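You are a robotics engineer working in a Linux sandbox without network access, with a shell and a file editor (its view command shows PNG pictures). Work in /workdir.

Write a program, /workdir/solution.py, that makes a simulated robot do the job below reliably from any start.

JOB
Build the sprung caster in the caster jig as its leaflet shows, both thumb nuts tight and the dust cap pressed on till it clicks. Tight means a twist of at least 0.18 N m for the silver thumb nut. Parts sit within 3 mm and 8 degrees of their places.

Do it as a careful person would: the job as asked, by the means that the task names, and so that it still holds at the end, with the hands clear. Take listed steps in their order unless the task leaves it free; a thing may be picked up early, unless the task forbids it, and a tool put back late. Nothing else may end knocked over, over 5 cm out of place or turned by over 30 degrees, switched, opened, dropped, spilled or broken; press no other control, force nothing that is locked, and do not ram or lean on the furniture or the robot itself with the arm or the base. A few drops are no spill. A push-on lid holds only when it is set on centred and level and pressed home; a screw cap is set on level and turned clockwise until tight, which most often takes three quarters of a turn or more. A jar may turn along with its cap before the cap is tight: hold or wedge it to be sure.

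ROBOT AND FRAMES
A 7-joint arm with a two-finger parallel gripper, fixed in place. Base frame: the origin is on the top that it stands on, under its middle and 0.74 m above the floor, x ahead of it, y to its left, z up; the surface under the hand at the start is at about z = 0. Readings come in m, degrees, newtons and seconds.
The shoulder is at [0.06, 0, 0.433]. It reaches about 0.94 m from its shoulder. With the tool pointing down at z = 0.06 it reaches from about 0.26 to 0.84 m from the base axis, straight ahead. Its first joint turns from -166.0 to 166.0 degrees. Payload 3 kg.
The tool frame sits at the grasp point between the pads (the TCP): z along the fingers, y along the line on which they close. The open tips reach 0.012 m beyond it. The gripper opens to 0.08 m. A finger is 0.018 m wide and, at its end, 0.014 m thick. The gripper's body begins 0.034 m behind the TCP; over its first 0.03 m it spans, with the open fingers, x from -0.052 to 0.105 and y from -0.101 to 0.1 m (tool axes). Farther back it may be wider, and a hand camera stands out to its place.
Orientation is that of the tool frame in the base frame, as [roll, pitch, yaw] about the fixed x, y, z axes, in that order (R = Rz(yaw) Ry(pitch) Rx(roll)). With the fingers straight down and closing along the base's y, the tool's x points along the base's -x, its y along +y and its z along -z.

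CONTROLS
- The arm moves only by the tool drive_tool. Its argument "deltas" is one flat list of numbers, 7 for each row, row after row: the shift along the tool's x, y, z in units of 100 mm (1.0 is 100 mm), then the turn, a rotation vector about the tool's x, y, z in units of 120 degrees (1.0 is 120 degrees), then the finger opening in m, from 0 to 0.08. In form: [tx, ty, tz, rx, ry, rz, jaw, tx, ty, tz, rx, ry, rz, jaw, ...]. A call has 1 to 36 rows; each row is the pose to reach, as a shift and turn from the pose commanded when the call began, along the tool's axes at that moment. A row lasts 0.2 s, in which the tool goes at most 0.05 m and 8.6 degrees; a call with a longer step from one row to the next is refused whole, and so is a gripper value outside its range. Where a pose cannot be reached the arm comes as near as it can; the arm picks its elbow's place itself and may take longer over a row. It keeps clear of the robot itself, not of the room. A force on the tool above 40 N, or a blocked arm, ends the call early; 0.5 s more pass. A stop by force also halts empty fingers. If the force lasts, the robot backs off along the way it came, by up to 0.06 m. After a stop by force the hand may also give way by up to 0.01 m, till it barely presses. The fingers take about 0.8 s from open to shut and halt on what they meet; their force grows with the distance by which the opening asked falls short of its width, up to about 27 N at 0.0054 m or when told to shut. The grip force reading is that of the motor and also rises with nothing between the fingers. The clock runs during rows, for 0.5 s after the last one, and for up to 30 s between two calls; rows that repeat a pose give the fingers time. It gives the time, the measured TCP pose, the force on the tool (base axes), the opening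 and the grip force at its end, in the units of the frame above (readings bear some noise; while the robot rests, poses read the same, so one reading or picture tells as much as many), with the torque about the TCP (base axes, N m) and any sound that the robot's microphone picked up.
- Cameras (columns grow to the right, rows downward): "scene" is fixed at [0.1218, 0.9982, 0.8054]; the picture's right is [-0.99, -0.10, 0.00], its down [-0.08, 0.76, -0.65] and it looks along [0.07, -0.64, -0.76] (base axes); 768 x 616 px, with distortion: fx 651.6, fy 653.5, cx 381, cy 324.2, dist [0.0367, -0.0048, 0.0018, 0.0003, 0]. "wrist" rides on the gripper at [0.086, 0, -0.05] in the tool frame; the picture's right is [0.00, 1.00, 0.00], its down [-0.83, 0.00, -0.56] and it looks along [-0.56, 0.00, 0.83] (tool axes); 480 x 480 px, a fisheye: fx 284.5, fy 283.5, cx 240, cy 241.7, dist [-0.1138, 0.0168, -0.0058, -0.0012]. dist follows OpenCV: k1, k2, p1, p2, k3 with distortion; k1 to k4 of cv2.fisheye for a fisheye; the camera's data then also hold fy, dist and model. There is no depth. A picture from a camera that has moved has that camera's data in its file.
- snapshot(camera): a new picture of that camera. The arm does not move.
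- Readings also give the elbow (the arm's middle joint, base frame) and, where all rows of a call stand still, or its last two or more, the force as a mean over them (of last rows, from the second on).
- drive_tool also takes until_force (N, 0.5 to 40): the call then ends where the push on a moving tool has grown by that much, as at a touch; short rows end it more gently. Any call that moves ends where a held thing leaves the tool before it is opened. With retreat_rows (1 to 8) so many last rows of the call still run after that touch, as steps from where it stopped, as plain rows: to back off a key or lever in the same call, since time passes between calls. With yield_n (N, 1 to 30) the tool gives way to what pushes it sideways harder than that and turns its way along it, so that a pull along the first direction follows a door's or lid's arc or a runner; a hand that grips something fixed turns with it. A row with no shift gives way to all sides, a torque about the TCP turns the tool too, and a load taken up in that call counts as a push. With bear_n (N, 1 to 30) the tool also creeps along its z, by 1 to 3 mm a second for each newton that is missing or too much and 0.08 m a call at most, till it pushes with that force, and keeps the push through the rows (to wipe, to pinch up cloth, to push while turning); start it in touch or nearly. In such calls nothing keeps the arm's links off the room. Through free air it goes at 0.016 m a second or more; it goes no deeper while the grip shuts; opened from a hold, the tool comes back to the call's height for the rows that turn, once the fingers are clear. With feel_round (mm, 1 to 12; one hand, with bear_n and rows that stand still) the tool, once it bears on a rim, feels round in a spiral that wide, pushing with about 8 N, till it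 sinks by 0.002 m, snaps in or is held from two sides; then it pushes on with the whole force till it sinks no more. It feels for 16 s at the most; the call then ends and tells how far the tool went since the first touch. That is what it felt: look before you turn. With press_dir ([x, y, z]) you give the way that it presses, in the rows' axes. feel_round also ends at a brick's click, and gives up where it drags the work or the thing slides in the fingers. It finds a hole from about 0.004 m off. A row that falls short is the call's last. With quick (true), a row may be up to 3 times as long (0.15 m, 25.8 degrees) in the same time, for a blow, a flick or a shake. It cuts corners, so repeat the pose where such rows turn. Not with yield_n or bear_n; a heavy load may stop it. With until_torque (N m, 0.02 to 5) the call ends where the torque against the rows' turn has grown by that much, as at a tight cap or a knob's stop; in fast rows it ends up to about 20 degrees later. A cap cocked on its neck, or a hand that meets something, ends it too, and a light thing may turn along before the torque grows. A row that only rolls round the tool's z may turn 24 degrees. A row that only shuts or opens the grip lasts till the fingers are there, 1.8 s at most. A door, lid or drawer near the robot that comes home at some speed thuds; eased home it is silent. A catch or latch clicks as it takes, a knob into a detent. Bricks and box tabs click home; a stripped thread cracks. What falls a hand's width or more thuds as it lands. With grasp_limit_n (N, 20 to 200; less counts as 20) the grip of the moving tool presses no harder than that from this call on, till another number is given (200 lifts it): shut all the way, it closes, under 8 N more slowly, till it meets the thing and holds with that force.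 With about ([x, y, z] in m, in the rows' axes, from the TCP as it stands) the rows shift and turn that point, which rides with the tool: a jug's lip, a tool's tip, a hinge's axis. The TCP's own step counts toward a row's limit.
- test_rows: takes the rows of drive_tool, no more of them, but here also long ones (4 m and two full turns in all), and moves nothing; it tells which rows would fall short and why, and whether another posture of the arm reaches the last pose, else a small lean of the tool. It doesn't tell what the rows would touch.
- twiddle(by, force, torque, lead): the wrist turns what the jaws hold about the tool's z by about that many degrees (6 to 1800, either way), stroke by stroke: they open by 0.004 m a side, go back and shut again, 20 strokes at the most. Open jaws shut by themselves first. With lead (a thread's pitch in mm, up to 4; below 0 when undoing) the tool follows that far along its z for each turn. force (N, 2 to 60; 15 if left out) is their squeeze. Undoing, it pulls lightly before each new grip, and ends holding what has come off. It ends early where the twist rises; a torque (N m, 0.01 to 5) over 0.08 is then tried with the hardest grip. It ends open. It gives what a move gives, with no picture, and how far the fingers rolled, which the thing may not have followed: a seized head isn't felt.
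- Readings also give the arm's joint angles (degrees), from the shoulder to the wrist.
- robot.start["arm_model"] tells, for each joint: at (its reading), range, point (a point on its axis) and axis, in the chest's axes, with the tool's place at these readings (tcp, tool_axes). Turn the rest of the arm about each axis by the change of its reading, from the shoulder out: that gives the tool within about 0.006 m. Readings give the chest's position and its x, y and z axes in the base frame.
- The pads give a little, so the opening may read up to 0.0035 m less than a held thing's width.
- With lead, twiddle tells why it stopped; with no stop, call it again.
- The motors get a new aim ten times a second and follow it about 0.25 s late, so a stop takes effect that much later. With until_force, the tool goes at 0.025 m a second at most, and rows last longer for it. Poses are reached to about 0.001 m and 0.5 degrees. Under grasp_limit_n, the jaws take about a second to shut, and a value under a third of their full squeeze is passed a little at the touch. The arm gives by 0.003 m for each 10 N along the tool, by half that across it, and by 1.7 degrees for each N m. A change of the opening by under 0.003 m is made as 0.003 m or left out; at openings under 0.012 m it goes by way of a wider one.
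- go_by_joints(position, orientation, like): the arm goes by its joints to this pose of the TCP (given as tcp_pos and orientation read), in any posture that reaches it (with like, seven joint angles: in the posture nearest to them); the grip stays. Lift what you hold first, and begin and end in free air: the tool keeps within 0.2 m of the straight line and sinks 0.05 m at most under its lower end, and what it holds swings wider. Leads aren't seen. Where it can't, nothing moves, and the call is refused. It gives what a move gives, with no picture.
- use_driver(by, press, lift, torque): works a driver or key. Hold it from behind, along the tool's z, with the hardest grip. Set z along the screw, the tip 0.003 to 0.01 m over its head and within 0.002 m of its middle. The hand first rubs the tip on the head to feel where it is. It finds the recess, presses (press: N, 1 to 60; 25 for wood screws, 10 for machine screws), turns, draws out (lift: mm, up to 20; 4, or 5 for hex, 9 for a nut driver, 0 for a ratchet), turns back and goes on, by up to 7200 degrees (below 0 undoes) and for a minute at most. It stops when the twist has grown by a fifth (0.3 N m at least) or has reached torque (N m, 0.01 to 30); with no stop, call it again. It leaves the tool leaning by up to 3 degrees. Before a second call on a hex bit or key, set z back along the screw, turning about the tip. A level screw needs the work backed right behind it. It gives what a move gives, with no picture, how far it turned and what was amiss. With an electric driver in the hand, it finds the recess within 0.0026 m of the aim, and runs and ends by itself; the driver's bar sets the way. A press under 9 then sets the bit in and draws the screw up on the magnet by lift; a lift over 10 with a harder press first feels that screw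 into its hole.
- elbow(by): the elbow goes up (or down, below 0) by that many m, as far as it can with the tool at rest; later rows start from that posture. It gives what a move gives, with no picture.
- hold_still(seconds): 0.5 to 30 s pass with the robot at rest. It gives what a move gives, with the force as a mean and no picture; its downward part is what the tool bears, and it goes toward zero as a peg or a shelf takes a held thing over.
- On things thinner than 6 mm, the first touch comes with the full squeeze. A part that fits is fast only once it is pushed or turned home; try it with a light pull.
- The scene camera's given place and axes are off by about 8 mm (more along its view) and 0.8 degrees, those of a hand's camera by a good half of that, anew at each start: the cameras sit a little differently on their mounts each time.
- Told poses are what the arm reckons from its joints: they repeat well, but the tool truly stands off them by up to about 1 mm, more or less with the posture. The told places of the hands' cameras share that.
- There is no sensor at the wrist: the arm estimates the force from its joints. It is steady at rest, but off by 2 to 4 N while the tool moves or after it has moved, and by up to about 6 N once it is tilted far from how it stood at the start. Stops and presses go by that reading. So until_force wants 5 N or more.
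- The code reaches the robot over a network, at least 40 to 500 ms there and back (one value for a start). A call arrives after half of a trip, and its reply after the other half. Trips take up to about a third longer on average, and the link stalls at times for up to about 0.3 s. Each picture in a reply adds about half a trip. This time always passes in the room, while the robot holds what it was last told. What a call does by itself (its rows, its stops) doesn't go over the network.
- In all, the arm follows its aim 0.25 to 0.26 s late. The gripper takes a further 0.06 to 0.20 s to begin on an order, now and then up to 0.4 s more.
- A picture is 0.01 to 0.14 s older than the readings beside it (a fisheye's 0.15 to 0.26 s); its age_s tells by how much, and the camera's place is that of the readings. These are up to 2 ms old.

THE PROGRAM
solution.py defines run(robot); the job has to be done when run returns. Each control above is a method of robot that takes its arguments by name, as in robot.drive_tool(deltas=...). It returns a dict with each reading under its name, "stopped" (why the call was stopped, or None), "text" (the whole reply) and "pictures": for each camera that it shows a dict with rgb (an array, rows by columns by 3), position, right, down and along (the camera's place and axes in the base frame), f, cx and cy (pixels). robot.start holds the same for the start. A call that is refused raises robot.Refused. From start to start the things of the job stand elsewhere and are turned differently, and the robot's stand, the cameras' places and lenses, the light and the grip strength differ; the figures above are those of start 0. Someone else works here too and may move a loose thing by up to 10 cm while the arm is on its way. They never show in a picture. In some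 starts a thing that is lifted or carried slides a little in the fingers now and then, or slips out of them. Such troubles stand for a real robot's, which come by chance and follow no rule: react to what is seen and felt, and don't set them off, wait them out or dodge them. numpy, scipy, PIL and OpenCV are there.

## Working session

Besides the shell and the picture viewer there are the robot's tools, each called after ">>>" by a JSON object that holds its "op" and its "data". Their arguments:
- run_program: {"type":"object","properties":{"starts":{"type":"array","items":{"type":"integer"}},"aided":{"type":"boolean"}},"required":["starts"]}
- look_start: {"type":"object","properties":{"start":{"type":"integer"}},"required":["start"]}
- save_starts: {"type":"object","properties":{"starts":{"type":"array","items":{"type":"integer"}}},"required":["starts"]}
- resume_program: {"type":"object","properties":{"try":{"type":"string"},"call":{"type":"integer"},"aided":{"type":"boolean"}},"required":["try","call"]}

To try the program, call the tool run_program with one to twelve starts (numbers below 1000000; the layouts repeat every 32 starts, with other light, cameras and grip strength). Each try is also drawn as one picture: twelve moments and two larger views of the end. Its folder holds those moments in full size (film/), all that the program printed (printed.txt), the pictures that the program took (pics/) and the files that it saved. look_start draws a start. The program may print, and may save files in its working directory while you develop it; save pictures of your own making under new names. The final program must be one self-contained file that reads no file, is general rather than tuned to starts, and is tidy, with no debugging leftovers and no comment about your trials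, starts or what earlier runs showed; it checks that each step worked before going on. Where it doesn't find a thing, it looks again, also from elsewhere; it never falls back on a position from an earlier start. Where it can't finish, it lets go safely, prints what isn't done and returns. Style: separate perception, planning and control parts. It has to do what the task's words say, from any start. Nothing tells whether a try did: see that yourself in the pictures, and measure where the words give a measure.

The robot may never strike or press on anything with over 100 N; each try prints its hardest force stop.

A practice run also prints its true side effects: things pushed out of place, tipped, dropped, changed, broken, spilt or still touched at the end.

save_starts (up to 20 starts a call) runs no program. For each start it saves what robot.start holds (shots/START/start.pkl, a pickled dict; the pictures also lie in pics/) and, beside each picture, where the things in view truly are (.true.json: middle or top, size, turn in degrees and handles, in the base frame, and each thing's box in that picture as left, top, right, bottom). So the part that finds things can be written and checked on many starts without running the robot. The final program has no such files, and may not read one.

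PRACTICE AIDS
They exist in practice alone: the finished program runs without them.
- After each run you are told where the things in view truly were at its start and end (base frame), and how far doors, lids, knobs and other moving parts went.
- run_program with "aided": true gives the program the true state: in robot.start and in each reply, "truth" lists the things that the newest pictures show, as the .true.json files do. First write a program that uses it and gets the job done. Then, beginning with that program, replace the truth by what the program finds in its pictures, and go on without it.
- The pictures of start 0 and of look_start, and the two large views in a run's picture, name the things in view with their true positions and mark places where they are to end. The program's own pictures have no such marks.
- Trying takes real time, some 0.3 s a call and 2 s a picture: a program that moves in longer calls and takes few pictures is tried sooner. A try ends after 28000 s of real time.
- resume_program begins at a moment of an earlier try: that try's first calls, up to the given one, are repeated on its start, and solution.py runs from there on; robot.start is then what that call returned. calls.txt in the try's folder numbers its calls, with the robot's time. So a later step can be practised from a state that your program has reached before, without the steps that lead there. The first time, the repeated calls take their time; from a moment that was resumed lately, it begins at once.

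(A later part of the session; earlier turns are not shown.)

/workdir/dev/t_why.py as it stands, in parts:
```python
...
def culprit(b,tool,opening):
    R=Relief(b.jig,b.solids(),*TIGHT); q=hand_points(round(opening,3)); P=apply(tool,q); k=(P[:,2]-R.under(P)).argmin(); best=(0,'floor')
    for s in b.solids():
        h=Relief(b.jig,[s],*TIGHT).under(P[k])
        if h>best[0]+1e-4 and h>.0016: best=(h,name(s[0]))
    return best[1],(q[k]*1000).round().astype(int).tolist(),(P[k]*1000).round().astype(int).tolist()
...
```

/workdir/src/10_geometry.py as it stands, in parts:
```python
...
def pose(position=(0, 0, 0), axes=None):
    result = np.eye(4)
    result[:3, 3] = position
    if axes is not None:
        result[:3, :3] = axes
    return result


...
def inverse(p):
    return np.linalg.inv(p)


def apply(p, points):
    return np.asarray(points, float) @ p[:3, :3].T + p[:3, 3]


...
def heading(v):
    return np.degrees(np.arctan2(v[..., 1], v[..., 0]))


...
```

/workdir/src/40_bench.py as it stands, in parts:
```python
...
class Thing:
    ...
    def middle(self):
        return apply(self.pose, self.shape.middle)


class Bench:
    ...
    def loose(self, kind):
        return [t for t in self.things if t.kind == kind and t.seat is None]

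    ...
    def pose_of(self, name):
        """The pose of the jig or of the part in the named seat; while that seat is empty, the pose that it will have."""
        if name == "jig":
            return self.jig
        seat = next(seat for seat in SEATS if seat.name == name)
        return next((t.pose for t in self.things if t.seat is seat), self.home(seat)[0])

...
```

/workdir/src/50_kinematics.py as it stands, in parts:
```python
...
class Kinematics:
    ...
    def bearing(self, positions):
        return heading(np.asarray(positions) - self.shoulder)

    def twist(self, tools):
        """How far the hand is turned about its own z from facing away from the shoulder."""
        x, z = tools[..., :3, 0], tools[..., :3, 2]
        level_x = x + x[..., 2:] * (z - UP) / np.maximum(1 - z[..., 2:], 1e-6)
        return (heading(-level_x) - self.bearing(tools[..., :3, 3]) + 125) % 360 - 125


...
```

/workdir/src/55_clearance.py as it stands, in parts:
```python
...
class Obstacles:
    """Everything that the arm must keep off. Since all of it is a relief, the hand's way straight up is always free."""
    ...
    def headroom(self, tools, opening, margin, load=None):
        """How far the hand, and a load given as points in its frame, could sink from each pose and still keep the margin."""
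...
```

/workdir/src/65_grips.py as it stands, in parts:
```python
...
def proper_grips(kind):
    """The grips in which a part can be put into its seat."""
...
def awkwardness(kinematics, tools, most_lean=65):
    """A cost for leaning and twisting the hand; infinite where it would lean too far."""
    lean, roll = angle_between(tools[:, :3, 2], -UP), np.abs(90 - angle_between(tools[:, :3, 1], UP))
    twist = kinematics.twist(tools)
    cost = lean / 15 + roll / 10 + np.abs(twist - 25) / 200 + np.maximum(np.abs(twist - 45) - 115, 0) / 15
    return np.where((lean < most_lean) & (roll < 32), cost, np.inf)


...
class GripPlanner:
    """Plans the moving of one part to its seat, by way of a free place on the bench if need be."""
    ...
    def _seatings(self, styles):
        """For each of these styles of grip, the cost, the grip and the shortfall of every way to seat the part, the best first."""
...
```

```bash
cd /workdir/dev; cp t_x.py ckj.py; sed -i '/^if __name__/,$d' ckj.py; cat > t_x.py <<'EOF'
from ckj import *
job=job_at('045_start272',13); kin=job.kinematics; seat=SEATS[13]
for n in (502,621):
    v=tv('045_start272',n); b=v.bench; th=b.loose('cap')[0]
    P=GripPlanner(kin,b,th,seat); print([(t.kind,t.middle.round(3)) for t in b.things if t.seat is None])
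    S=P._seatings({g.style for g in proper_grips('cap')}); print({k:round(x[0][0],1) for k,x in S.items()})
    print(sorted({g.style for _,_,g in P.picks},key=str))
    print(heading(th.pose[:3,2]),kin.bearing(th.middle))
EOF
python t_x.py
```

```text
[('leaflet', array([ 0.632, -0.147,  0.132])), ('wide board', array([0.695, 0.263, 0.012])), ('narrow board', array([ 0.279, -0.049,  0.012])), ('cap', array([ 0.328, -0.106,  0.026]))]
{}
[('across', -100, 3), ('across', -100, 6), ('across', -110, 3), ('across', -110, 6), ('across', -120, 3), ('across', -120, 6), ('across', -40, 6), ('across', -50, 3), ('across', -50, 6), ('across', -60, 3), ('across', -60, 6), ('across', -70, 3), ('across', -70, 6), ('across', -80, 3), ('across', -80, 6), ('across', -90, 3), ('across', -90, 6), ('across', 100, 3), ('across', 100, 6), ('across', 110, 3), ('across', 110, 6), ('across', 120, 3), ('across', 120, 6), ('across', 130, 3), ('across', 130, 6), ('across', 60, 3), ('across', 60, 6), ('across', 70, 3), ('across', 70, 6), ('across', 80, 3), ('across', 80, 6), ('across', 90, 3), ('across', 90, 6), ('endways', -90, 3), ('endways', -90, 6), ('endways', 90, 3), ('endways', 90, 6)]
-135.62466851893947 -21.619884428980807
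[('leaflet', array([ 0.635, -0.146,  0.132])), ('wide board', array([0.694, 0.265, 0.012])), ('narrow board', array([ 0.278, -0.048,  0.012])), ('cap', array([0.37 , 0.255, 0.016]))]
{}
[('across', -100, 3), ('across', -100, 6), ('across', -40, 6), ('across', -50, 3), ('across', -50, 6), ('across', -60, 3), ('across', -60, 6), ('across', -70, 3), ('across', -70, 6), ('across', -80, 3), ('across', -80, 6), ('across', -90, 3), ('across', -90, 6), ('across', 100, 3), ('across', 100, 6), ('across', 60, 3), ('across', 60, 6), ('across', 70, 3), ('across', 70, 6), ('across', 80, 3), ('across', 80, 6), ('across', 90, 3), ('across', 90, 6), ('endways', -90, 3), ('endways', -90, 6), ('endways', 90, 3), ('endways', 90, 6)]
69.3916203159327 39.33786096790144
```

```bash
cd /workdir/dev; cat > t_x.py <<'EOF'
from ckj import *
from t_why import culprit
job=job_at('045_start272',13); kin=job.kinematics; seat=SEATS[13]
v=tv('045_start272',502); b=v.bench; th=b.loose('cap')[0]; b.things.remove(th); O=Obstacles(b)
home,way=b.home(seat); print(apply(inverse(b.pose_of('crown')),b.pose_of('barrel')[:3,3]))
for g in proper_grips('cap'):
    T=home@g.tool
    if T[2,2]<-.97 and g.style[0]=='across':
        print(g.style,f'tw{kin.twist(T):.0f}',(O.headroom(T,g.loose,TIGHT)*1000).round(1),(O.headroom(T,g.width+.002,TIGHT)*1000).round(1),culprit(b,T,g.width+.002),awkwardness(kin,T[None]))
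EOF
python t_x.py; W=200 ./lg 045_start272 '===== barrel' 30 | grep -e push -e gap_in -e _feel
```

```text
[0.0638 0.0001 0.0199]
('across', -100, 3) tw221 [-20.1] [-20.1] ('nut', [94, -10, -45], [500, 98, 85]) [5.7177]
('across', -100, 6) tw221 [-17.2] [-17.2] ('nut', [94, -10, -45], [501, 98, 88]) [5.7139]
('across', -90, 3) tw221 [-6.7] [-16.4] ('barrel', [9, 16, 12], [453, 15, 46]) [5.0654]
('across', -90, 6) tw221 [-3.7] [-13.4] ('barrel', [9, 16, 12], [453, 15, 49]) [5.0653]
('across', -80, 3) tw221 [9.9] [-14.9] ('barrel', [9, 16, 12], [454, 16, 47]) [5.7311]
('across', -80, 6) tw221 [12.8] [-12.] ('barrel', [9, 16, 12], [453, 16, 50]) [5.7348]
('across', 80, 3) tw41 [22.5] [-14.9] ('barrel', [-9, -16, 12], [454, 16, 47]) [0.7603]
('across', 80, 6) tw41 [25.5] [-12.] ('barrel', [-9, -16, 12], [453, 16, 50]) [0.7606]
('across', 90, 3) tw41 [17.5] [-16.4] ('barrel', [-9, -16, 12], [453, 15, 46]) [0.0987]
('across', 90, 6) tw41 [20.5] [-13.4] ('barrel', [-9, -16, 12], [453, 15, 49]) [0.0987]
('across', 100, 3) tw41 [7.7] [-11.8] ('barrel', [-9, -16, 8], [452, 15, 48]) [0.7551]
('across', 100, 6) tw41 [10.7] [-8.9] ('barrel', [-9, -16, 8], [452, 15, 50]) [0.7549]
[470 t714] push barrel False gap 44.1 short 0 twist 45 F[-1.1 1.3 -2.5] (27s)
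[471 t723] _feel True gap 30.7 d[10.6 8.4 -3.9] r[0. 0.3 -0.5] wrist_force: [-0.7, 0.5, 0.5] | mean force: [-5.18, -2.64, -2.62] | the tool went since the first touch: [0.0101, 0.0086, -0.004] | stopp
[472 t725] push barrel False gap 28.6 short 0 twist 43 F[0.2 1.3 -2.4] (11s)
[479 t734] push barrel False gap 41.9 short 0 twist 41 F[-1.4 0.8 0.] (18s)
[480 t752] _feel False gap 41.5 d[1.6 -1. -1.9] r[0.8 0.4 -0.5] wrist_force: [-5.6, -3.8, -2.5] | mean force: [-5.47, -3.42, -2.62] | the tool went since the first touch: [0.0017, -0.0011, -0.0016] (1
[487 t760] push barrel False gap 42.1 short 0 twist 41 F[-2.8 0. -1.8] (20s)
[488 t770] _feel True gap 23.2 d[11.7 15.1 -4.5] r[-0.4 0.6 -0.2] wrist_force: [0.9, 1.8, -0.7] | mean force: [-4.36, -2.45, -2.04] | the tool went since the first touch: [0.0118, 0.0147, -0.0046] | s
[490 t776] push barrel True gap -1.2 short 0 twist 36 F[-2.1 -2.7 -0.2] (47s)
```

```bash
cd /workdir/dev; W=200 ./lg 045_start272 '===== barrel' 32 | grep -v -e _feel; grep -c "_feel" ../runs/04[0-5]*/log.txt | grep -v :0; grep -h -B1 "_feel" ../runs/04[0-5]*/log.txt | grep -v "^--" | cut -c1-110
```

```text
[447 t686] ===== barrel real 1302 cpu 111 peak 310MB now 177
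[450 t689] track_assembly v450 d[-0.6 -0. 0.] r[-0. 0. -0.] TT 
[453 t692] track_board narrow board v453 True d[0.1 -2.4 0.] r[0. 0. -0.1] 
[453 t692] track barrel v453 True d[-0.1 -0.1 -0.] r[0. -0. 0.6] s0.64 TRUE[-0.2 2.7 0.4] tilt 90 
[453 t692] inspect barrel v453 d[-0. -2.8 -0.] r[0. -0. 0.4] at [370.2 -64.7 25.6] tilt 90 steady True s0.64 TRUE[-0.2 2.7 0.4] tilt 90 
[456 t696] track barrel v453,456 True d[-0.4 0.4 -1.3] r[-0. -0.1 -0.1] s0.67 TRUE[0.2 2.3 1.7] tilt 90 
[459 t701] _descend lag [0.6 0.4 0.6] aim [1. 0.1 0.7] F[0.4 1.5 -1.] 
[460 t701] track barrel v453,456,460 True d[-5.2 -4.8 0.8] r[0.2 -0.2 -1.5] s0.68 TRUE[5.4 7.1 0.9] tilt 90 
[462 t704] track_in_hand v462 d[-0.2 0.4 -0.] r[0. -0.1 0.2] s0.61 TRUE[5.2 5.9 0.8] tilt 90 
[462 t704] grasp barrel True style ('across', 70, 3) w31.1 twist 57 lean 20 (15s)
[467 t709] _look_at_load v467 d[-4.6 -0.9 3.4] r[-0.1 6.7 -0.3] s0.57 
[470 t714] drive force@4 F[-1.1 1.3 -2.5] w31.1 {'until_force': 14}  (12s)
[470 t714] push barrel False gap 44.1 short 0 twist 45 F[-1.1 1.3 -2.5] (27s)
[471 t723] drive stopped in row 3: it sank and bears again, or is held from two sides; F[-0.7 0.5 0.5] w31.1 {'bear_n': 8, 'feel_round': 3, 'press_dir': [-0.8971103855139192, -0.025734766816643575, 0.
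[472 t725] drive force@6 F[0.2 1.3 -2.4] w31.1 {'until_force': 14}  (11s)
[472 t725] push barrel False gap 28.6 short 0 twist 43 F[0.2 1.3 -2.4] (11s)
[473 t726] travel NO WAY to [414.3 -2.3 54.3] twist 46 lean 26 
[476 t729] _look_at_load v476 d[0. -1. 5.] r[-0.1 -0.4 -0.3] s0.67 
[479 t734] drive force@4 F[-1.4 0.8 0.] w31.1 {'until_force': 14}  (8s)
[479 t734] push barrel False gap 41.9 short 0 twist 41 F[-1.4 0.8 0.] (18s)
[481 t753] travel NO WAY to [412.1 -3.1 58.8] twist 46 lean 26 
[484 t755] _look_at_load v484 d[0.1 -0. -0.2] r[-0. 0.2 -0.] s0.65 
[487 t760] drive force@4 F[-2.8 0. -1.8] w31.1 {'until_force': 14}  (11s)
[487 t760] push barrel False gap 42.1 short 0 twist 41 F[-2.8 0. -1.8] (20s)
[488 t770] drive stopped in row 3: it sank and bears again, or is held from two sides; F[0.9 1.8 -0.7] w31.1 {'bear_n': 8, 'feel_round': 3, 'press_dir': [-0.9018045853453485, -0.011767947099736416, 0.
[490 t776] push barrel True gap -1.2 short 0 twist 36 F[-2.1 -2.7 -0.2] (47s)
[496 t783] track_assembly v496 d[2.1 2.8 0.] r[-0. 0. -0.2] TT 
[496 t783] gap_in_seat barrel v496 gap 2.8 d[-1.9 -2.1 -0.1] r[-0.2 -0.3 -0.] s0.62 TRUE[0.2 2.6 -0.5] tilt 90 
[496 t783] ===== dust cap real 1802 cpu 118 peak 310MB now 179
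../runs/040_start193/log.txt:1
../runs/040_start210/log.txt:2
../runs/040_start216/log.txt:1
../runs/041_start197/log.txt:1
../runs/041_start213/log.txt:9
../runs/043_start225/log.txt:1
../runs/045_start262/log.txt:1
../runs/045_start272/log.txt:4
[284 t417] drive stopped in row 3: it sank and bears again, or is held from two sides;  F[0.4 1.5 0.9] w21.5 {
[284 t417] _feel True gap 1.3 d[ -2.2  -0.1 -45.1] r[-0.3 -1.1  0.4] wrist_force: [0.4, 1.5, 0.9] | mean force
[165 t237] drive stopped in row 3: it sank and bears again, or is held from two sides;  F[-0.4  0.6  0.1] w57.
[165 t237] _feel True gap -1.7 d[ 0.5  0.6 -9.6] r[-0.3  0.5  0. ] wrist_force: [-0.4, 0.6, 0.1] | mean force:
[347 t492] drive stopped in row 3: it sank and bears again, or is held from two sides;  F[ 0.6  0.1 -1. ] w48.
[347 t492] _feel True gap -1.1 d[ 0.4  1.3 -6.2] r[-0.7 -0.2  0.1] wrist_force: [0.6, 0.1, -1.0] | mean force:
[100 t203] drive stopped in row 3: it sank and bears again, or is held from two sides;  F[0.1 1.2 1.2] w13.9 {
[100 t203] _feel True gap 10.3 d[  2.5  -3.7 -45.1] r[-0.2  0.1  0.6] wrist_force: [0.1, 1.2, 1.2] | mean forc
[69 t110] push studded leg False gap 5.3 short 0 twist -13 F[-0.9  1.8 -0.5] 
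[70 t127] _feel True gap -1.4 d[ 0.   0.6 -5.4] r[-0.3 -1.2  0.9] wrist_force: [-2.4, -0.3, 4.7] | mean force:
[306 t485] push bumper False gap 48.9 short 12 twist 133 F[ 0.9 -2.4  4.7] 
[307 t502] _feel False gap 48.7 d[ 1.4 -2.2 -0.2] r[ 0.3 -0.2 -1.2] wrist_force: [1.9, 2.0, 10.8] | mean force
[314 t514] drive stopped in row 3: it sank and bears again, or is held from two sides;  F[ 1.3 -2.9  3.1] w20.
[314 t514] _feel True gap 43.9 d[ 0.  -4.  -5.1] r[-0.3 -0.6  0. ] wrist_force: [1.3, -2.9, 3.1] | mean force:
[321 t524] push bumper False gap 42.8 short 12 twist 134 F[-0.6 -2.6  2.6] 
[322 t541] _feel False gap 41.3 d[-2.8 -2.9 -1.6] r[ 0.2 -0.1 -0.9] wrist_force: [0.8, 0.0, 5.1] | mean force:
[354 t592] drive stopped in row 3: it sank and bears again, or is held from two sides;  F[ 0.7 -1.1  2.5] w21.
[354 t592] _feel True gap 31.1 d[  0.8   2.4 -18.2] r[-0.7  0.5 -0. ] wrist_force: [0.7, -1.1, 2.5] | mean for
[363 t610] drive stopped in row 3: it sank and bears again, or is held from two sides;  F[-0.6  0.   1.8] w21.
[363 t610] _feel True gap 0.6 d[ -3.3   1.  -29.3] r[-0.7 -0.3  0.1] wrist_force: [-0.6, 0.0, 1.8] | mean forc
[493 t802] drive stopped in row 3: it sank and bears again, or is held from two sides;  F[ 1.1 -1.   1.4] w20.
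[493 t802] _feel True gap 3.5 d[ -0.4   4.7 -44.1] r[ 3.8 -3.   1. ] wrist_force: [1.1, -1.0, 1.4] | mean forc
[600 t957] drive stopped in row 3: it sank and bears again, or is held from two sides;  F[ 0.  -1.1  1.2] w21.
[600 t957] _feel True gap 30.9 d[ -1.    2.8 -18.6] r[-0.2 -0.3 -0.1] wrist_force: [0.0, -1.1, 1.2] | mean for
[609 t975] drive stopped in row 3: it sank and bears again, or is held from two sides;  F[ 0.3 -1.1  3.8] w21.
[609 t975] _feel True gap 0.3 d[ -3.1   0.2 -29. ] r[-0.1 -0.2  0. ] wrist_force: [0.3, -1.1, 3.8] | mean forc
[685 t1094] drive stopped in row 3: it sank and bears again, or is held from two sides;  F[-0.6  0.5  2.6] w20
[685 t1094] _feel True gap 4.3 d[  1.1   4.8 -43.5] r[ 3.6 -3.2  0.7] wrist_force: [-0.6, 0.5, 2.6] | mean for
[536 t959] drive stopped in row 3: it sank and bears again, or is held from two sides;  F[-1.7  2.6  3.2] w31.
[536 t959] _feel True gap 2.1 d[4.4 2.9 0. ] r[-0.2  0.1  0.1] wrist_force: [-1.7, 2.6, 3.2] | mean force: [-5
[321 t503] drive stopped in row 3: it sank and bears again, or is held from two sides;  F[0.3 0.5 0.9] w47.6 {
[321 t503] _feel True gap -1.2 d[ 0.7  0.4 -7.3] r[-0.2  0.8 -0.4] wrist_force: [0.3, 0.5, 0.9] | mean force: 
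[280 t441] drive stopped in row 3: it sank and bears again, or is held from two sides;  F[-0.7  0.8 -0.5] w14.
[280 t441] _feel True gap 3.1 d[  0.3   1.8 -20.3] r[-0.6  0.2 -0. ] wrist_force: [-0.7, 0.8, -0.5] | mean for
[471 t723] drive stopped in row 3: it sank and bears again, or is held from two sides;  F[-0.7  0.5  0.5] w31.
[471 t723] _feel True gap 30.7 d[10.6  8.4 -3.9] r[ 0.   0.3 -0.5] wrist_force: [-0.7, 0.5, 0.5] | mean force:
[479 t734] push barrel False gap 41.9 short 0 twist 41 F[-1.4  0.8  0. ] (18s)
[480 t752] _feel False gap 41.5 d[ 1.6 -1.  -1.9] r[ 0.8  0.4 -0.5] wrist_force: [-5.6, -3.8, -2.5] | mean for
[488 t770] drive stopped in row 3: it sank and bears again, or is held from two sides;  F[ 0.9  1.8 -0.7] w31.
[488 t770] _feel True gap 23.2 d[11.7 15.1 -4.5] r[-0.4  0.6 -0.2] wrist_force: [0.9, 1.8, -0.7] | mean force:
```

```bash
cd /workdir; wc -l src/*; ls; ls runs 2>/dev/null | tail -20
```

```text
   231 src/10_geometry.py
   199 src/15_models.py
   208 src/20_view.py
    37 src/25_hand_view.py
    71 src/30_plan_view.py
   216 src/40_bench.py
   229 src/42_finding.py
    77 src/44_tracking.py
    38 src/45_seats.py
    81 src/50_kinematics.py
    68 src/55_clearance.py
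   153 src/60_routes.py
   319 src/65_grips.py
   127 src/67_hauls.py
    96 src/70_arm.py
    98 src/75_rig.py
   140 src/80_scout.py
   266 src/85_handler.py
   175 src/90_job.py
  2829 total
dev
pics
runs
shots
solution.py
src
start0
043_start227
043_start228
043_start242
043_start245
043_start247
043_start248
043_start254
044_start254
045_start256
045_start258
045_start261
045_start262
045_start263
045_start265
045_start267
045_start268
045_start269
045_start270
045_start271
045_start272
```

```bash
cd /workdir/src; cat 85_handler.py
```

```text
# =============================================================================
# Control: handling the parts
# =============================================================================

class Handler:
    """Takes parts, sets them down, puts them into their seats and fastens them."""

    THREAD_PITCH, TIGHT_TORQUE = 1.25, 0.25

    def __init__(self, rig):
        self.rig, self.arm = rig, rig.arm
        self.grip, self.support = None, 0.0
        self.target, self.short = None, 0.0

    def _move(self, target, speed, **options):
        """A move that has to go through."""
        stop = self.arm.move(target, speed, **options)
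        if stop:
            raise Setback(f"the hand was held up: {stop}")

    def _rise(self):
        arm = self.arm
        way = way_in(arm.aim)
        arm.move(moved(arm.aim, way * 0.02), 0.04)
        arm.move(moved(arm.aim, way * (HOVER - 0.02)), rest=2)

    def _descend(self, tool, gently):
        """Bring the open fingers down to this pose; a light touch just before it does no harm."""
        arm, way = self.arm, way_in(tool)
        self._move(moved(tool, way * 0.03), 0.1, rest=1)
        rows = line(arm.aim, moved(tool, way * 0.008), 0.025)
        stop = arm.drive(rows + line(rows[-1], tool, 0.006 if gently else 0.02) + [tool] * 2, until_force=10)
        lag = (tool - arm.tool)[:3, 3]
        if stop and np.linalg.norm(lag) > 0.0025:
            raise Setback(f"the hand was held up: {stop}")
        if not stop and np.linalg.norm(lag) > 0.0012:
            arm.move(moved(tool, lag), 0.005, rest=1, until_force=6)

    def _close(self, grip):
        if abs(self.arm.grip(0) - grip.width) > 0.004:
            raise Setback(f"the fingers closed to {self.arm.width / MM:.1f} mm instead of {grip.width / MM:.1f}")

    def _open_and_rise(self, opening):
        self.arm.grip(opening)
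        self._rise()

    def _check_hold(self):
        """Make sure that the part is still between the fingers. If not, open them, lest they have closed on something else."""
        rig = self.rig
        if rig.held is not None and self.arm.width < self.grip.width - 0.004:
            thing = rig.held
            self.release()
            rig.bench.lose(thing, thing.middle)
            raise Slip(f"the {thing.kind} has slipped out of the fingers")

    def _follow(self, thing, views):
        views.append(self.rig.bench.focus(self.rig.snap(), thing.middle))
        if not track(thing, views):
            thing.steady = False
            raise Setback(f"the {thing.kind} is not where it was")

    def grasp(self, thing, grip, views):
        """Close the fingers on the part. Tells whether the hand could get to it at all."""
        rig, arm, tool = self.rig, self.arm, thing.pose @ grip.tool
        self.grip, arm.jaw = grip, grip.wide
        if not rig.travel(moved(tool, way_in(tool) * HOVER), onward=[tool]):
            return False
        self._follow(thing, views)
        tool = pose((thing.pose @ grip.tool)[:3, 3], tool[:3, :3]) if grip.style == "rough" else thing.pose @ grip.tool
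        try:
            self._descend(moved(tool, -UP * SINK.get(thing.kind, 0)), gently=grip.style == "rough" or thing.kind in SINK)
            self._follow(thing, views)
            self._close(grip)
        except Setback:
            thing.steady = False
            thing.failed_grips.append(tool)
            self._open_and_rise(grip.wide)
            raise
        in_hand = inverse(arm.tool) @ thing.pose
        centred = shift(y=-apply(in_hand, grip.tool[:3, 3])[1]) @ in_hand
        rig.held, view = thing, rig.bench.focus(rig.snap(), thing.middle)
        rig.in_hand, self.support = track_in_hand(thing.shape, view, centred, (1, 1, 0.1, 0.5, 0.3, 1.5))
        return True

    def lift(self):
        """Raise the part, by way of a step aside if something hangs over it."""
        rig, arm, thing = self.rig, self.arm, self.rig.held
        rig.bench.empty_holders.add(thing.holder)
        thing.holder, thing.failed_grips = None, []
        aside = rig.obstacles().way_out(arm.aim, rig.opening, rig.load())
        if aside is not None:
            arm.move(moved(arm.aim, (aside - arm.aim)[2, 3] * UP), 0.02)
            arm.move(aside, 0.02, until_force=10)
        self._rise()
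        self._check_hold()

    def release(self):
        """Let go and draw the hand clear, with the wrist turned well back from its stops."""
        rig, arm = self.rig, self.arm
        rig.held.pose, rig.held = arm.tool @ rig.in_hand, None
        self._open_and_rise(self.grip.loose)
        wrist = np.degrees(arm.joints[6])
        if not -185 < wrist < 95:
            rig.travel(arm.aim @ turn("z", np.clip(wrist, -150, 60) - wrist))

    def _look_at_load(self):
        """Take a picture and renew from it how the part sits in the fingers."""
        rig = self.rig
        self._check_hold()
        view, shape = rig.snap(), rig.held.shape
        rig.in_hand, support = track_in_hand(shape, view, rig.in_hand, (0.3, 0.3, 1.5, 0.3, 0.7, 0.3))
        if support < 0.75 * self.support:
            slid, support_if_slid = slid_in_hand(shape, view, rig.in_hand)
            rig.in_hand = slid if support_if_slid > support + 0.15 else rig.in_hand
        return view.behind(shape, view.tool @ rig.in_hand)

    def park(self, goals):
        """Stand the part on the bench, at the first of the goals that the hand can get to."""
        rig, arm = self.rig, self.arm

        def tool(height):
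            return moved(target @ inverse(rig.in_hand), height * UP)

        for target, short in goals[:8]:
            if rig.travel(tool(HOVER), onward=[tool(short)]):
                self._look_at_load()
                self._move(tool(0.006), 0.06, rest=1)
                arm.move(tool(short or -0.002), 0.004, until_force=6)
                self._check_hold()
                rig.held.steady = False
                return self.release()
        raise Setback("there is no way to a free place")

    def haul(self, board, haul):
        """Pull a board along by its peg or rail. Tells whether the hand could get to that at all."""
        rig, arm, tool = self.rig, self.arm, board.pose @ haul.grip.tool
        way = [moved(tool, step) for step in haul.shifts]
        arm.jaw = haul.grip.wide
        if not rig.travel(moved(tool, way_in(tool) * HOVER), onward=way):
            return False
        rig.bench.hauled_from.setdefault(board.kind, board.pose)
        try:
            self._descend(tool, gently=True)
            self._close(haul.grip)
            arm.drive([row for a, b in zip(way, way[1:]) for row in line(a, b, 0.02)] + way[-1:] * 2, until_force=26)
            rig.bench.move_board(board, haul.motions[np.argmin(distance(haul.shifts, (arm.tool - tool)[:3, 3]))])
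        finally:
            self._open_and_rise(haul.grip.wide)
        return True

    def _seat_tool(self, seat, gap):
        """The tool's pose with the part that far out of its seat."""
        home, way = self.rig.bench.home(seat)
        return moved(home @ self.target @ inverse(self.rig.in_hand), way * gap)

    def _gap(self, seat):
        home, way = self.rig.bench.home(seat)
        return float((self.arm.tool @ self.rig.in_hand - home)[:3, 3] @ way)

    def _line_up(self, seat, goals):
        """Bring the part in front of its seat, and measure both from there."""
        rig = self.rig
        for self.target, self.short in goals[:8]:
            if rig.travel(self._seat_tool(seat, seat.lead + 0.012), onward=[self._seat_tool(seat, self.short)]):
                view = self._look_at_load()
                if seat.host != "crown":
                    track_assembly(rig.bench, view, seat)
                return self._move(self._seat_tool(seat, seat.lead + 0.002), 0.03, rest=1)
        raise Setback(f"there is no way to the {seat.name}'s seat")

    def push(self, seat):
        """Slide the part in, slowly wherever it may touch. Tells whether it got as far as it should."""
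        bottom = self.short or seat.bottom
        legs = [(seat.lead - 0.005, 0.004), (bottom + 0.004, 0.01), (bottom - (0.001 if self.short else seat.play), 0.003)]
        for gap, speed in legs:
            if gap < self._gap(seat) and self.arm.move(self._seat_tool(seat, gap), speed, until_force=seat.force):
                break
        self._check_hold()
        return self._gap(seat) < bottom + 0.003

    def _feel(self, seat):
        """With the part resting on a rim, feel round for the way in. Tells whether the part sank; it then counts as lined up."""
        rig, arm, before = self.rig, self.arm, self._gap(seat)
        arm.drive([arm.aim] * 3, bear_n=8, feel_round=3, press_dir=(-rig.bench.home(seat)[1] @ arm.aim[:3, :3]).tolist())
        self._check_hold()
        if self._gap(seat) > before - 0.002:
            return False
        rig.in_hand = inverse(arm.tool) @ self._seat_tool(seat, self._gap(seat)) @ rig.in_hand
        return True

    def insert(self, seat, goals):
        try:
            for _ in range(3):
                self._line_up(seat, goals)
                if self.push(seat) or (self._feel(seat) and self.push(seat)):
                    return
                self.arm.move(self._seat_tool(seat, seat.lead + 0.012), 0.03)
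            raise Setback(f"the {seat.name} jams")
        finally:
            self._check_hold()

    def tamp(self, tools):
        """Press a ring down, with the fingers astride its stud. Returns how far it then stands out."""
        arm = self.arm
        arm.jaw = 0.02
        tool = next((tool for tool in tools[:6] if self.rig.travel(moved(tool, HOVER * UP), onward=[tool])), None)
        if tool is None:
            return 0.0
        try:
            self._move(moved(tool, (self.short + 0.003) * UP), 0.05, rest=1)
            arm.grip(0.0105)
            for force in (10, 20):
                arm.move(moved(tool, -0.008 * UP), 0.004, until_force=force)
                if arm.tool[2, 3] < tool[2, 3] + 0.001:
                    break
            return arm.tool[2, 3] - tool[2, 3]
        finally:
            self._open_and_rise(0.02)

    def _tighten(self):
        """Turn the nut a little at a time with the hardest grip. Returns the twist that it has stood up to at least twice."""
        arm = self.arm
        arm.jaw, wrist, twists = arm.width, np.degrees(arm.joints[6]), []
        arm.move(arm.aim @ turn("z", min(wrist, 50) - wrist))
        arm.grip(0)
        for _ in range(6):
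            arm.drive([arm.aim @ turn("z", angle) for angle in (1, 2, 3)])
            twists.append(arm.twisting)
        arm.grip(self.grip.loose)
        return arm.twisting - sorted(twists)[1]

    def screw(self, seat):
        """Run the nut down and tighten it. Tells whether it is tight."""
        arm = self.arm
        for _ in range(6):
            before = arm.tool[2, 3]
            arm.act("twiddle", by=720, force=25, torque=0.22, lead=self.THREAD_PITCH)
            if (arm.reading["stopped"] or before - arm.tool[2, 3] < 0.001) and self._tighten() > self.TIGHT_TORQUE:
                return True
        return False

    def press(self, seat):
        """Press the cap on, harder and harder. Tells whether it clicked."""
        arm = self.arm
        for force in (14, 20, 28):
            arm.move(self._seat_tool(seat, self._gap(seat) - 0.01), 0.004, until_force=force)
            if arm.clicked:
                return True
        return False

    def put_down(self, seat):
        """Set down whatever the hand still holds."""
        rig = self.rig
        self._check_hold()
        if rig.held is not None:
            self.park(GripPlanner(self.arm.kinematics, rig.bench, rig.held, seat).resting_places(self.grip))

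    def let_go_here(self):
        """As a last resort, lower the held part until it rests on something and let go."""
        arm = self.arm
        room = self.rig.obstacles().headroom(arm.aim, self.rig.opening, BARE, self.rig.load())[0]
        arm.move(moved(arm.aim, -UP * max(room - 0.01, 0)), 0.025, until_force=6)
        arm.move(moved(arm.aim, -UP * 0.015), 0.004, until_force=6)
        self.release()
```

```bash
cd /workdir/src; cat 90_job.py 80_scout.py
```

```text
# =============================================================================
# The job
# =============================================================================

class Job:
    """Builds the caster, seat after seat."""

    def __init__(self, robot):
        self.rig = Rig(robot)
        self.kinematics = self.rig.arm.kinematics
        self.scout, self.handler = Scout(self.rig), Handler(self.rig)

    @property
    def bench(self):
        return self.rig.bench

    def _planner(self, thing):
        seat = next(seat for seat in self.bench.open_seats() if seat.kind == thing.kind)
        return GripPlanner(self.kinematics, self.bench, thing, seat)

    def _pick_up(self, thing, views, plans):
        """Lift the part by the first of the plans that the arm can follow. Returns that plan, or None."""
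        for plan in islice(plans, 6):
            thing.pose = plan.where
            if self.handler.grasp(thing, plan.grip, views):
                self.handler.lift()
                return plan
        return None

    def _park(self, thing, views, plans):
        plan = self._pick_up(thing, views, plans)
        if plan is not None:
            self.handler.park(plan.goals)
        return plan is not None

    def _put_aside(self, thing):
        """Move a part that isn't needed yet to a free place. Tells whether that was done."""
        views = self.scout.inspect(thing)
        planner = self._planner(thing)
        return bool(views) and (self._park(thing, views, planner.by_parking()) or self._park(thing, views, planner.by_rough_grip()))

    def _haul(self, board, hauls):
        if not any(self.handler.haul(board, haul) for haul in hauls[:40:5]):
            return False
        self.scout.inspect_board(board)
        return True

    def _make_way(self, thing, views):
        """Do one thing toward getting at a part that no proper grip can reach."""
        board = self.bench.board_under(thing)
        if board is not None and self._haul(board, HaulPlanner(self.kinematics, self.bench, board).uncovering(thing)):
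            return
        if self._park(thing, views, self._planner(thing).by_rough_grip()):
            return
        if not any(self._put_aside(other) for other in self.bench.parts_near(thing.middle, 0.25) if other is not thing):
            self.bench.doubt(thing)
            raise Setback(f"the hand can't get at the {thing.kind}")

    def _insert(self, thing, seat, plan):
        """Put the held part into its seat. One that slips out in line with the seat may have got there all the same."""
        try:
            self.handler.insert(seat, plan.goals)
        except Slip:
            home, way = self.bench.home(seat)
            if np.linalg.norm(np.cross(thing.middle - apply(home, thing.shape.middle), way)) > 0.01:
                raise
            self.bench.things.append(thing)

    def _fasten(self, thing, seat):
        """Do what the part needs once it is in its seat, and let go. Tells whether that worked."""
        handler = self.handler
        fasten = {"nut": handler.screw, "cap": handler.press}.get(seat.kind)
        fast = fasten is None or (self.rig.held is not None and fasten(seat))
        if self.rig.held is not None:
            handler.release()
        if seat.top:
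            return abs(handler.tamp(GripPlanner(self.kinematics, self.bench, thing, seat).tamping_tools())) < Scout.HOME
        return fast

    def _fit(self, thing, seat, plan):
        """Put the held part into its seat and see that it is home; grip it and try again if it is not."""
        self.rig.arm.clicked = False
        self._insert(thing, seat, plan)
        for _ in range(4):
            fast = self._fasten(thing, seat)
            home, views = self.scout.check(thing, seat)
            if fast and home:
                thing.seat = seat
                return
            thing.pose = thing.pose @ self.handler.target
            if self.handler.short or not self.handler.grasp(thing, plan.grip, views):
                break
            self.handler.push(seat)
        lifts_off = seat.way[2] and seat.kind != "nut"
        raise (Setback if lifts_off else Impasse)(f"the {seat.name} doesn't go home")

    def fill(self, seat):
        upset = False
        for _ in range(12):
            try:
                self.handler.put_down(seat)
                if upset or seat.host == "crown":
                    self.scout.inspect_host(seat)
                thing, views = self.scout.locate(seat.kind)
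                planner, upset = self._planner(thing), False
                plan = self._pick_up(thing, views, planner.direct())
                if plan is not None:
                    return self._fit(thing, seat, plan)
                if not self._park(thing, views, planner.by_parking()):
                    self._make_way(thing, views)
            except Setback as setback:
                print(f"{seat.name}: {setback}")
                upset = True
        raise Impasse(f"the {seat.name} could not be fitted")

    def clear_jig(self):
        """Move away the parts beside the jig that the growing caster would shut in."""
        for thing in self.bench.parts_near(self.bench.jig[:3, 3], 0.2):
            last_seat = [seat for seat in SEATS if seat.kind == thing.kind][-1]
            later = GripPlanner(self.kinematics, self.bench.foreseen(last_seat), thing, last_seat)
            try:
                if later.difficulty > self._planner(thing).difficulty + 2.5:
                    self._put_aside(thing)
            except Setback as setback:
                print(f"{thing.kind}: {setback}")
                self.handler.put_down(last_seat)

    def put_boards_back(self):
        """Return the boards that were pulled far out of their places. Tells whether none is left so."""
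        for _ in range(4):
            planners = [HaulPlanner(self.kinematics, self.bench, b) for b in self.bench.boards() if b.kind in self.bench.hauled_from]
            astray = [planner for planner in planners if planner.is_astray]
            if not astray:
                return True
            try:
                self._haul(astray[0].board, astray[0].returning())
            except Setback as setback:
                print(f"{astray[0].board.kind}: {setback}")
                self.scout.survey()
        return False

    def build(self):
        self.scout.find_jig()
        self.scout.survey()
        self.clear_jig()
        for seat in SEATS:
            self.fill(seat)
            boards_back = self.put_boards_back()
        if not boards_back:
            raise Setback("a kitting board is still out of its place")

    def stand_down(self):
        """Leave the hand empty and well above the bench."""
        arm = self.rig.arm
        try:
            if self.rig.held is not None:
                self.handler.put_down(self._planner(self.rig.held).seat)
        except Setback:
            if self.rig.held is not None:
                self.handler.let_go_here()
        arm.move(moved(arm.aim, UP * max(0.22 - arm.aim[2, 3], 0)), rest=2)


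def run(robot):
    job = Job(robot)
    try:
        job.build()
        print("The caster is built.")
    except (Setback, Impasse, robot.Refused) as reason:
        left = SEATS if job.bench is None else job.bench.open_seats()
        print(f"Not finished: {reason}. Not fitted: {', '.join(seat.name for seat in left) or 'nothing'}.")
    finally:
        job.stand_down()


# =============================================================================
# Control: looking for things
# =============================================================================

class Scout:
    """Finds things with the cameras and keeps the record of the bench up to date."""

    WHOLE_BENCH = (-0.46, 0.6, BENCH_FRONT, 0.3)
    HOME = 0.0035

    def __init__(self, rig):
        self.rig = rig

    def _spot_jig(self):
        """The jig's pose from the better of the two cameras' pictures, or None."""
        found = []
        for view in (View(self.rig.arm.picture("scene")), self.rig.snap()):
            where, support = find_jig(view, pose(view.at_height(view.centre, 0)), 0.35, 180)
            top = view.at_height(view.project(apply(where, UP * JIG_TOP * MM)), JIG_TOP * MM)
            found.append((support, shift(*top[:2]) @ turn("z", heading(where[:3, 0]))))
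        support, where = max(found, key=lambda f: f[0])
        return where if support > 0.4 else None

    def find_jig(self):
        """Find and measure the jig; if it doesn't show, draw the hand back and look other ways."""
        rig, arm = self.rig, self.rig.arm
        bearing = arm.kinematics.bearing(arm.tool[:3, 3])
        aloft = arm.kinematics.shoulder * [1, 1, 0] + apply(turn("z", bearing), [0.33, 0, 0.38])
        for twist in (None, 0, 70, -70, 130):
            if twist is not None:
                arm.move(pose(arm.aim[:3, 3] * [1, 1, 0] + aloft * UP, arm.aim[:3, :3]))
                arm.move(hand_pose(aloft, bearing + twist), rest=2)
            jig = self._spot_jig()
            if jig is not None:
                rig.bench = Bench(jig)
                if rig.calibrate():
                    return
        raise Setback("the jig can't be found")

    def survey(self):
        bench = self.rig.bench
        views = list(self.rig.sweep(bench.spots(WORK_AREA), 0.33))
        if views:
            take_stock(bench, views)

    def inspect(self, thing):
        """Close pictures that bear the part out, with its pose renewed from them, or None."""
        rig, bench = self.rig, self.rig.bench
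        view, board = rig.look(thing.middle), bench.board_under(thing)
        if board is not None:
            track_board(bench, view, board)
        middle = thing.middle
        views = [bench.focus(view, middle)]
        if thing.steady and track(thing, views, 16):
            return views
        facing = heading(-rig.arm.aim[:3, 0]) + (-80 if rig.arm.kinematics.twist(rig.arm.aim) > 30 else 80)
        views.append(bench.focus(rig.look(middle, facing, 0.15, 35), middle))
        found = [Sighting(bench, views, thing.kind, thing.pose), examine(bench, views, thing.kind, middle)]
        sighting = max(filter(None, found), key=lambda s: s.merit)
        if sighting.merit < 0.45:
            return None
        thing.pose, thing.steady = sighting.pose, sighting.flat
        return views

    def inspect_board(self, board):
        if not track_board(self.rig.bench, self.rig.look(board.middle, range_=0.22), board):
            self.survey()

    def inspect_host(self, seat):
        """Measure the seat from above, and make sure that the caster still lies in the jig."""
        rig, bench = self.rig, self.rig.bench
        for swing in (0, 90, 90):
            view = rig.look(bench.home(seat)[0][:3, 3], heading(-rig.arm.aim[:3, 0]) + swing, 0.15)
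            if track_assembly(bench, view, seat):
                return
        raise Impasse("the caster no longer lies in the jig")

    def search(self, kind):
        """Look for the missing parts of this kind: round the place where one was last seen, then farther afield."""
        bench, doubtful = self.rig.bench, []
        nearby = [(bench.area_round(bench.last_seen[kind], 0.15), 0.22)] if kind in bench.last_seen else []
        for area, range_ in nearby + [(WORK_AREA, 0.25), (self.WHOLE_BENCH, 0.33)]:
            views = list(self.rig.sweep(bench.spots(area), range_))
            for sighting in sightings(bench, views, kind, area) if views else []:
                thing = Thing(kind, sighting.pose, steady=False)
                with suppress(Setback):
                    if bench.is_doubted(thing):
                        doubtful.append(thing)
                    elif self.inspect(thing):
                        bench.things.append(thing)
                if bench.missing(kind) <= 0:
                    return
        bench.things += doubtful[:1]

    def locate(self, kind):
        """A loose part of this kind, freshly seen from close by, and the pictures of it."""
        bench = self.rig.bench
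        for thing in bench.loose(kind):
            if len(thing.failed_grips) > 2:
                bench.doubt(thing)
        for attempt in range(4):
            if bench.missing(kind) > 0:
                self.search(kind)
            if not bench.loose(kind):
                break
            thing = min(bench.loose(kind), key=lambda t: distance(t.middle, bench.jig[:3, 3]))
            views = self.inspect(thing)
            if views:
                return thing, views
            if attempt == 0:
                self.survey()
            else:
                bench.lose(thing, thing.middle)
        raise Setback(f"no {kind} can be found")

    def check(self, thing, seat):
        """Tell whether the part that was just let go is home, and give the pictures that show it."""
        rig, bench = self.rig, self.rig.bench
        middle = apply(bench.home(seat)[0], thing.shape.middle)
        thing.pose, views = bench.home(seat)[0], []
        for attempt in range(3):
            if attempt:
                view = rig.look(middle, heading(-rig.arm.aim[:3, 0]) + 90, 0.15, 35)
            else:
                view = rig.look(middle, range_=0.15) if seat.host == "crown" else rig.snap()
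                track_assembly(bench, view.behind(thing.shape, thing.pose), seat)
            views.append(bench.focus(view, middle))
            gap, where, support = gap_in_seat(bench, views, seat)
            if support > 0.45 and (gap < self.HOME or attempt):
                break
        else:
            bench.lose(thing, middle)
            self.search(thing.kind)
            if support < 0.35 or bench.missing(thing.kind) <= 0:
                raise Setback(f"the {seat.name} doesn't show in its seat")
            bench.things.append(thing)
        thing.pose, thing.steady = where, gap < self.HOME
        return thing.steady, views
```

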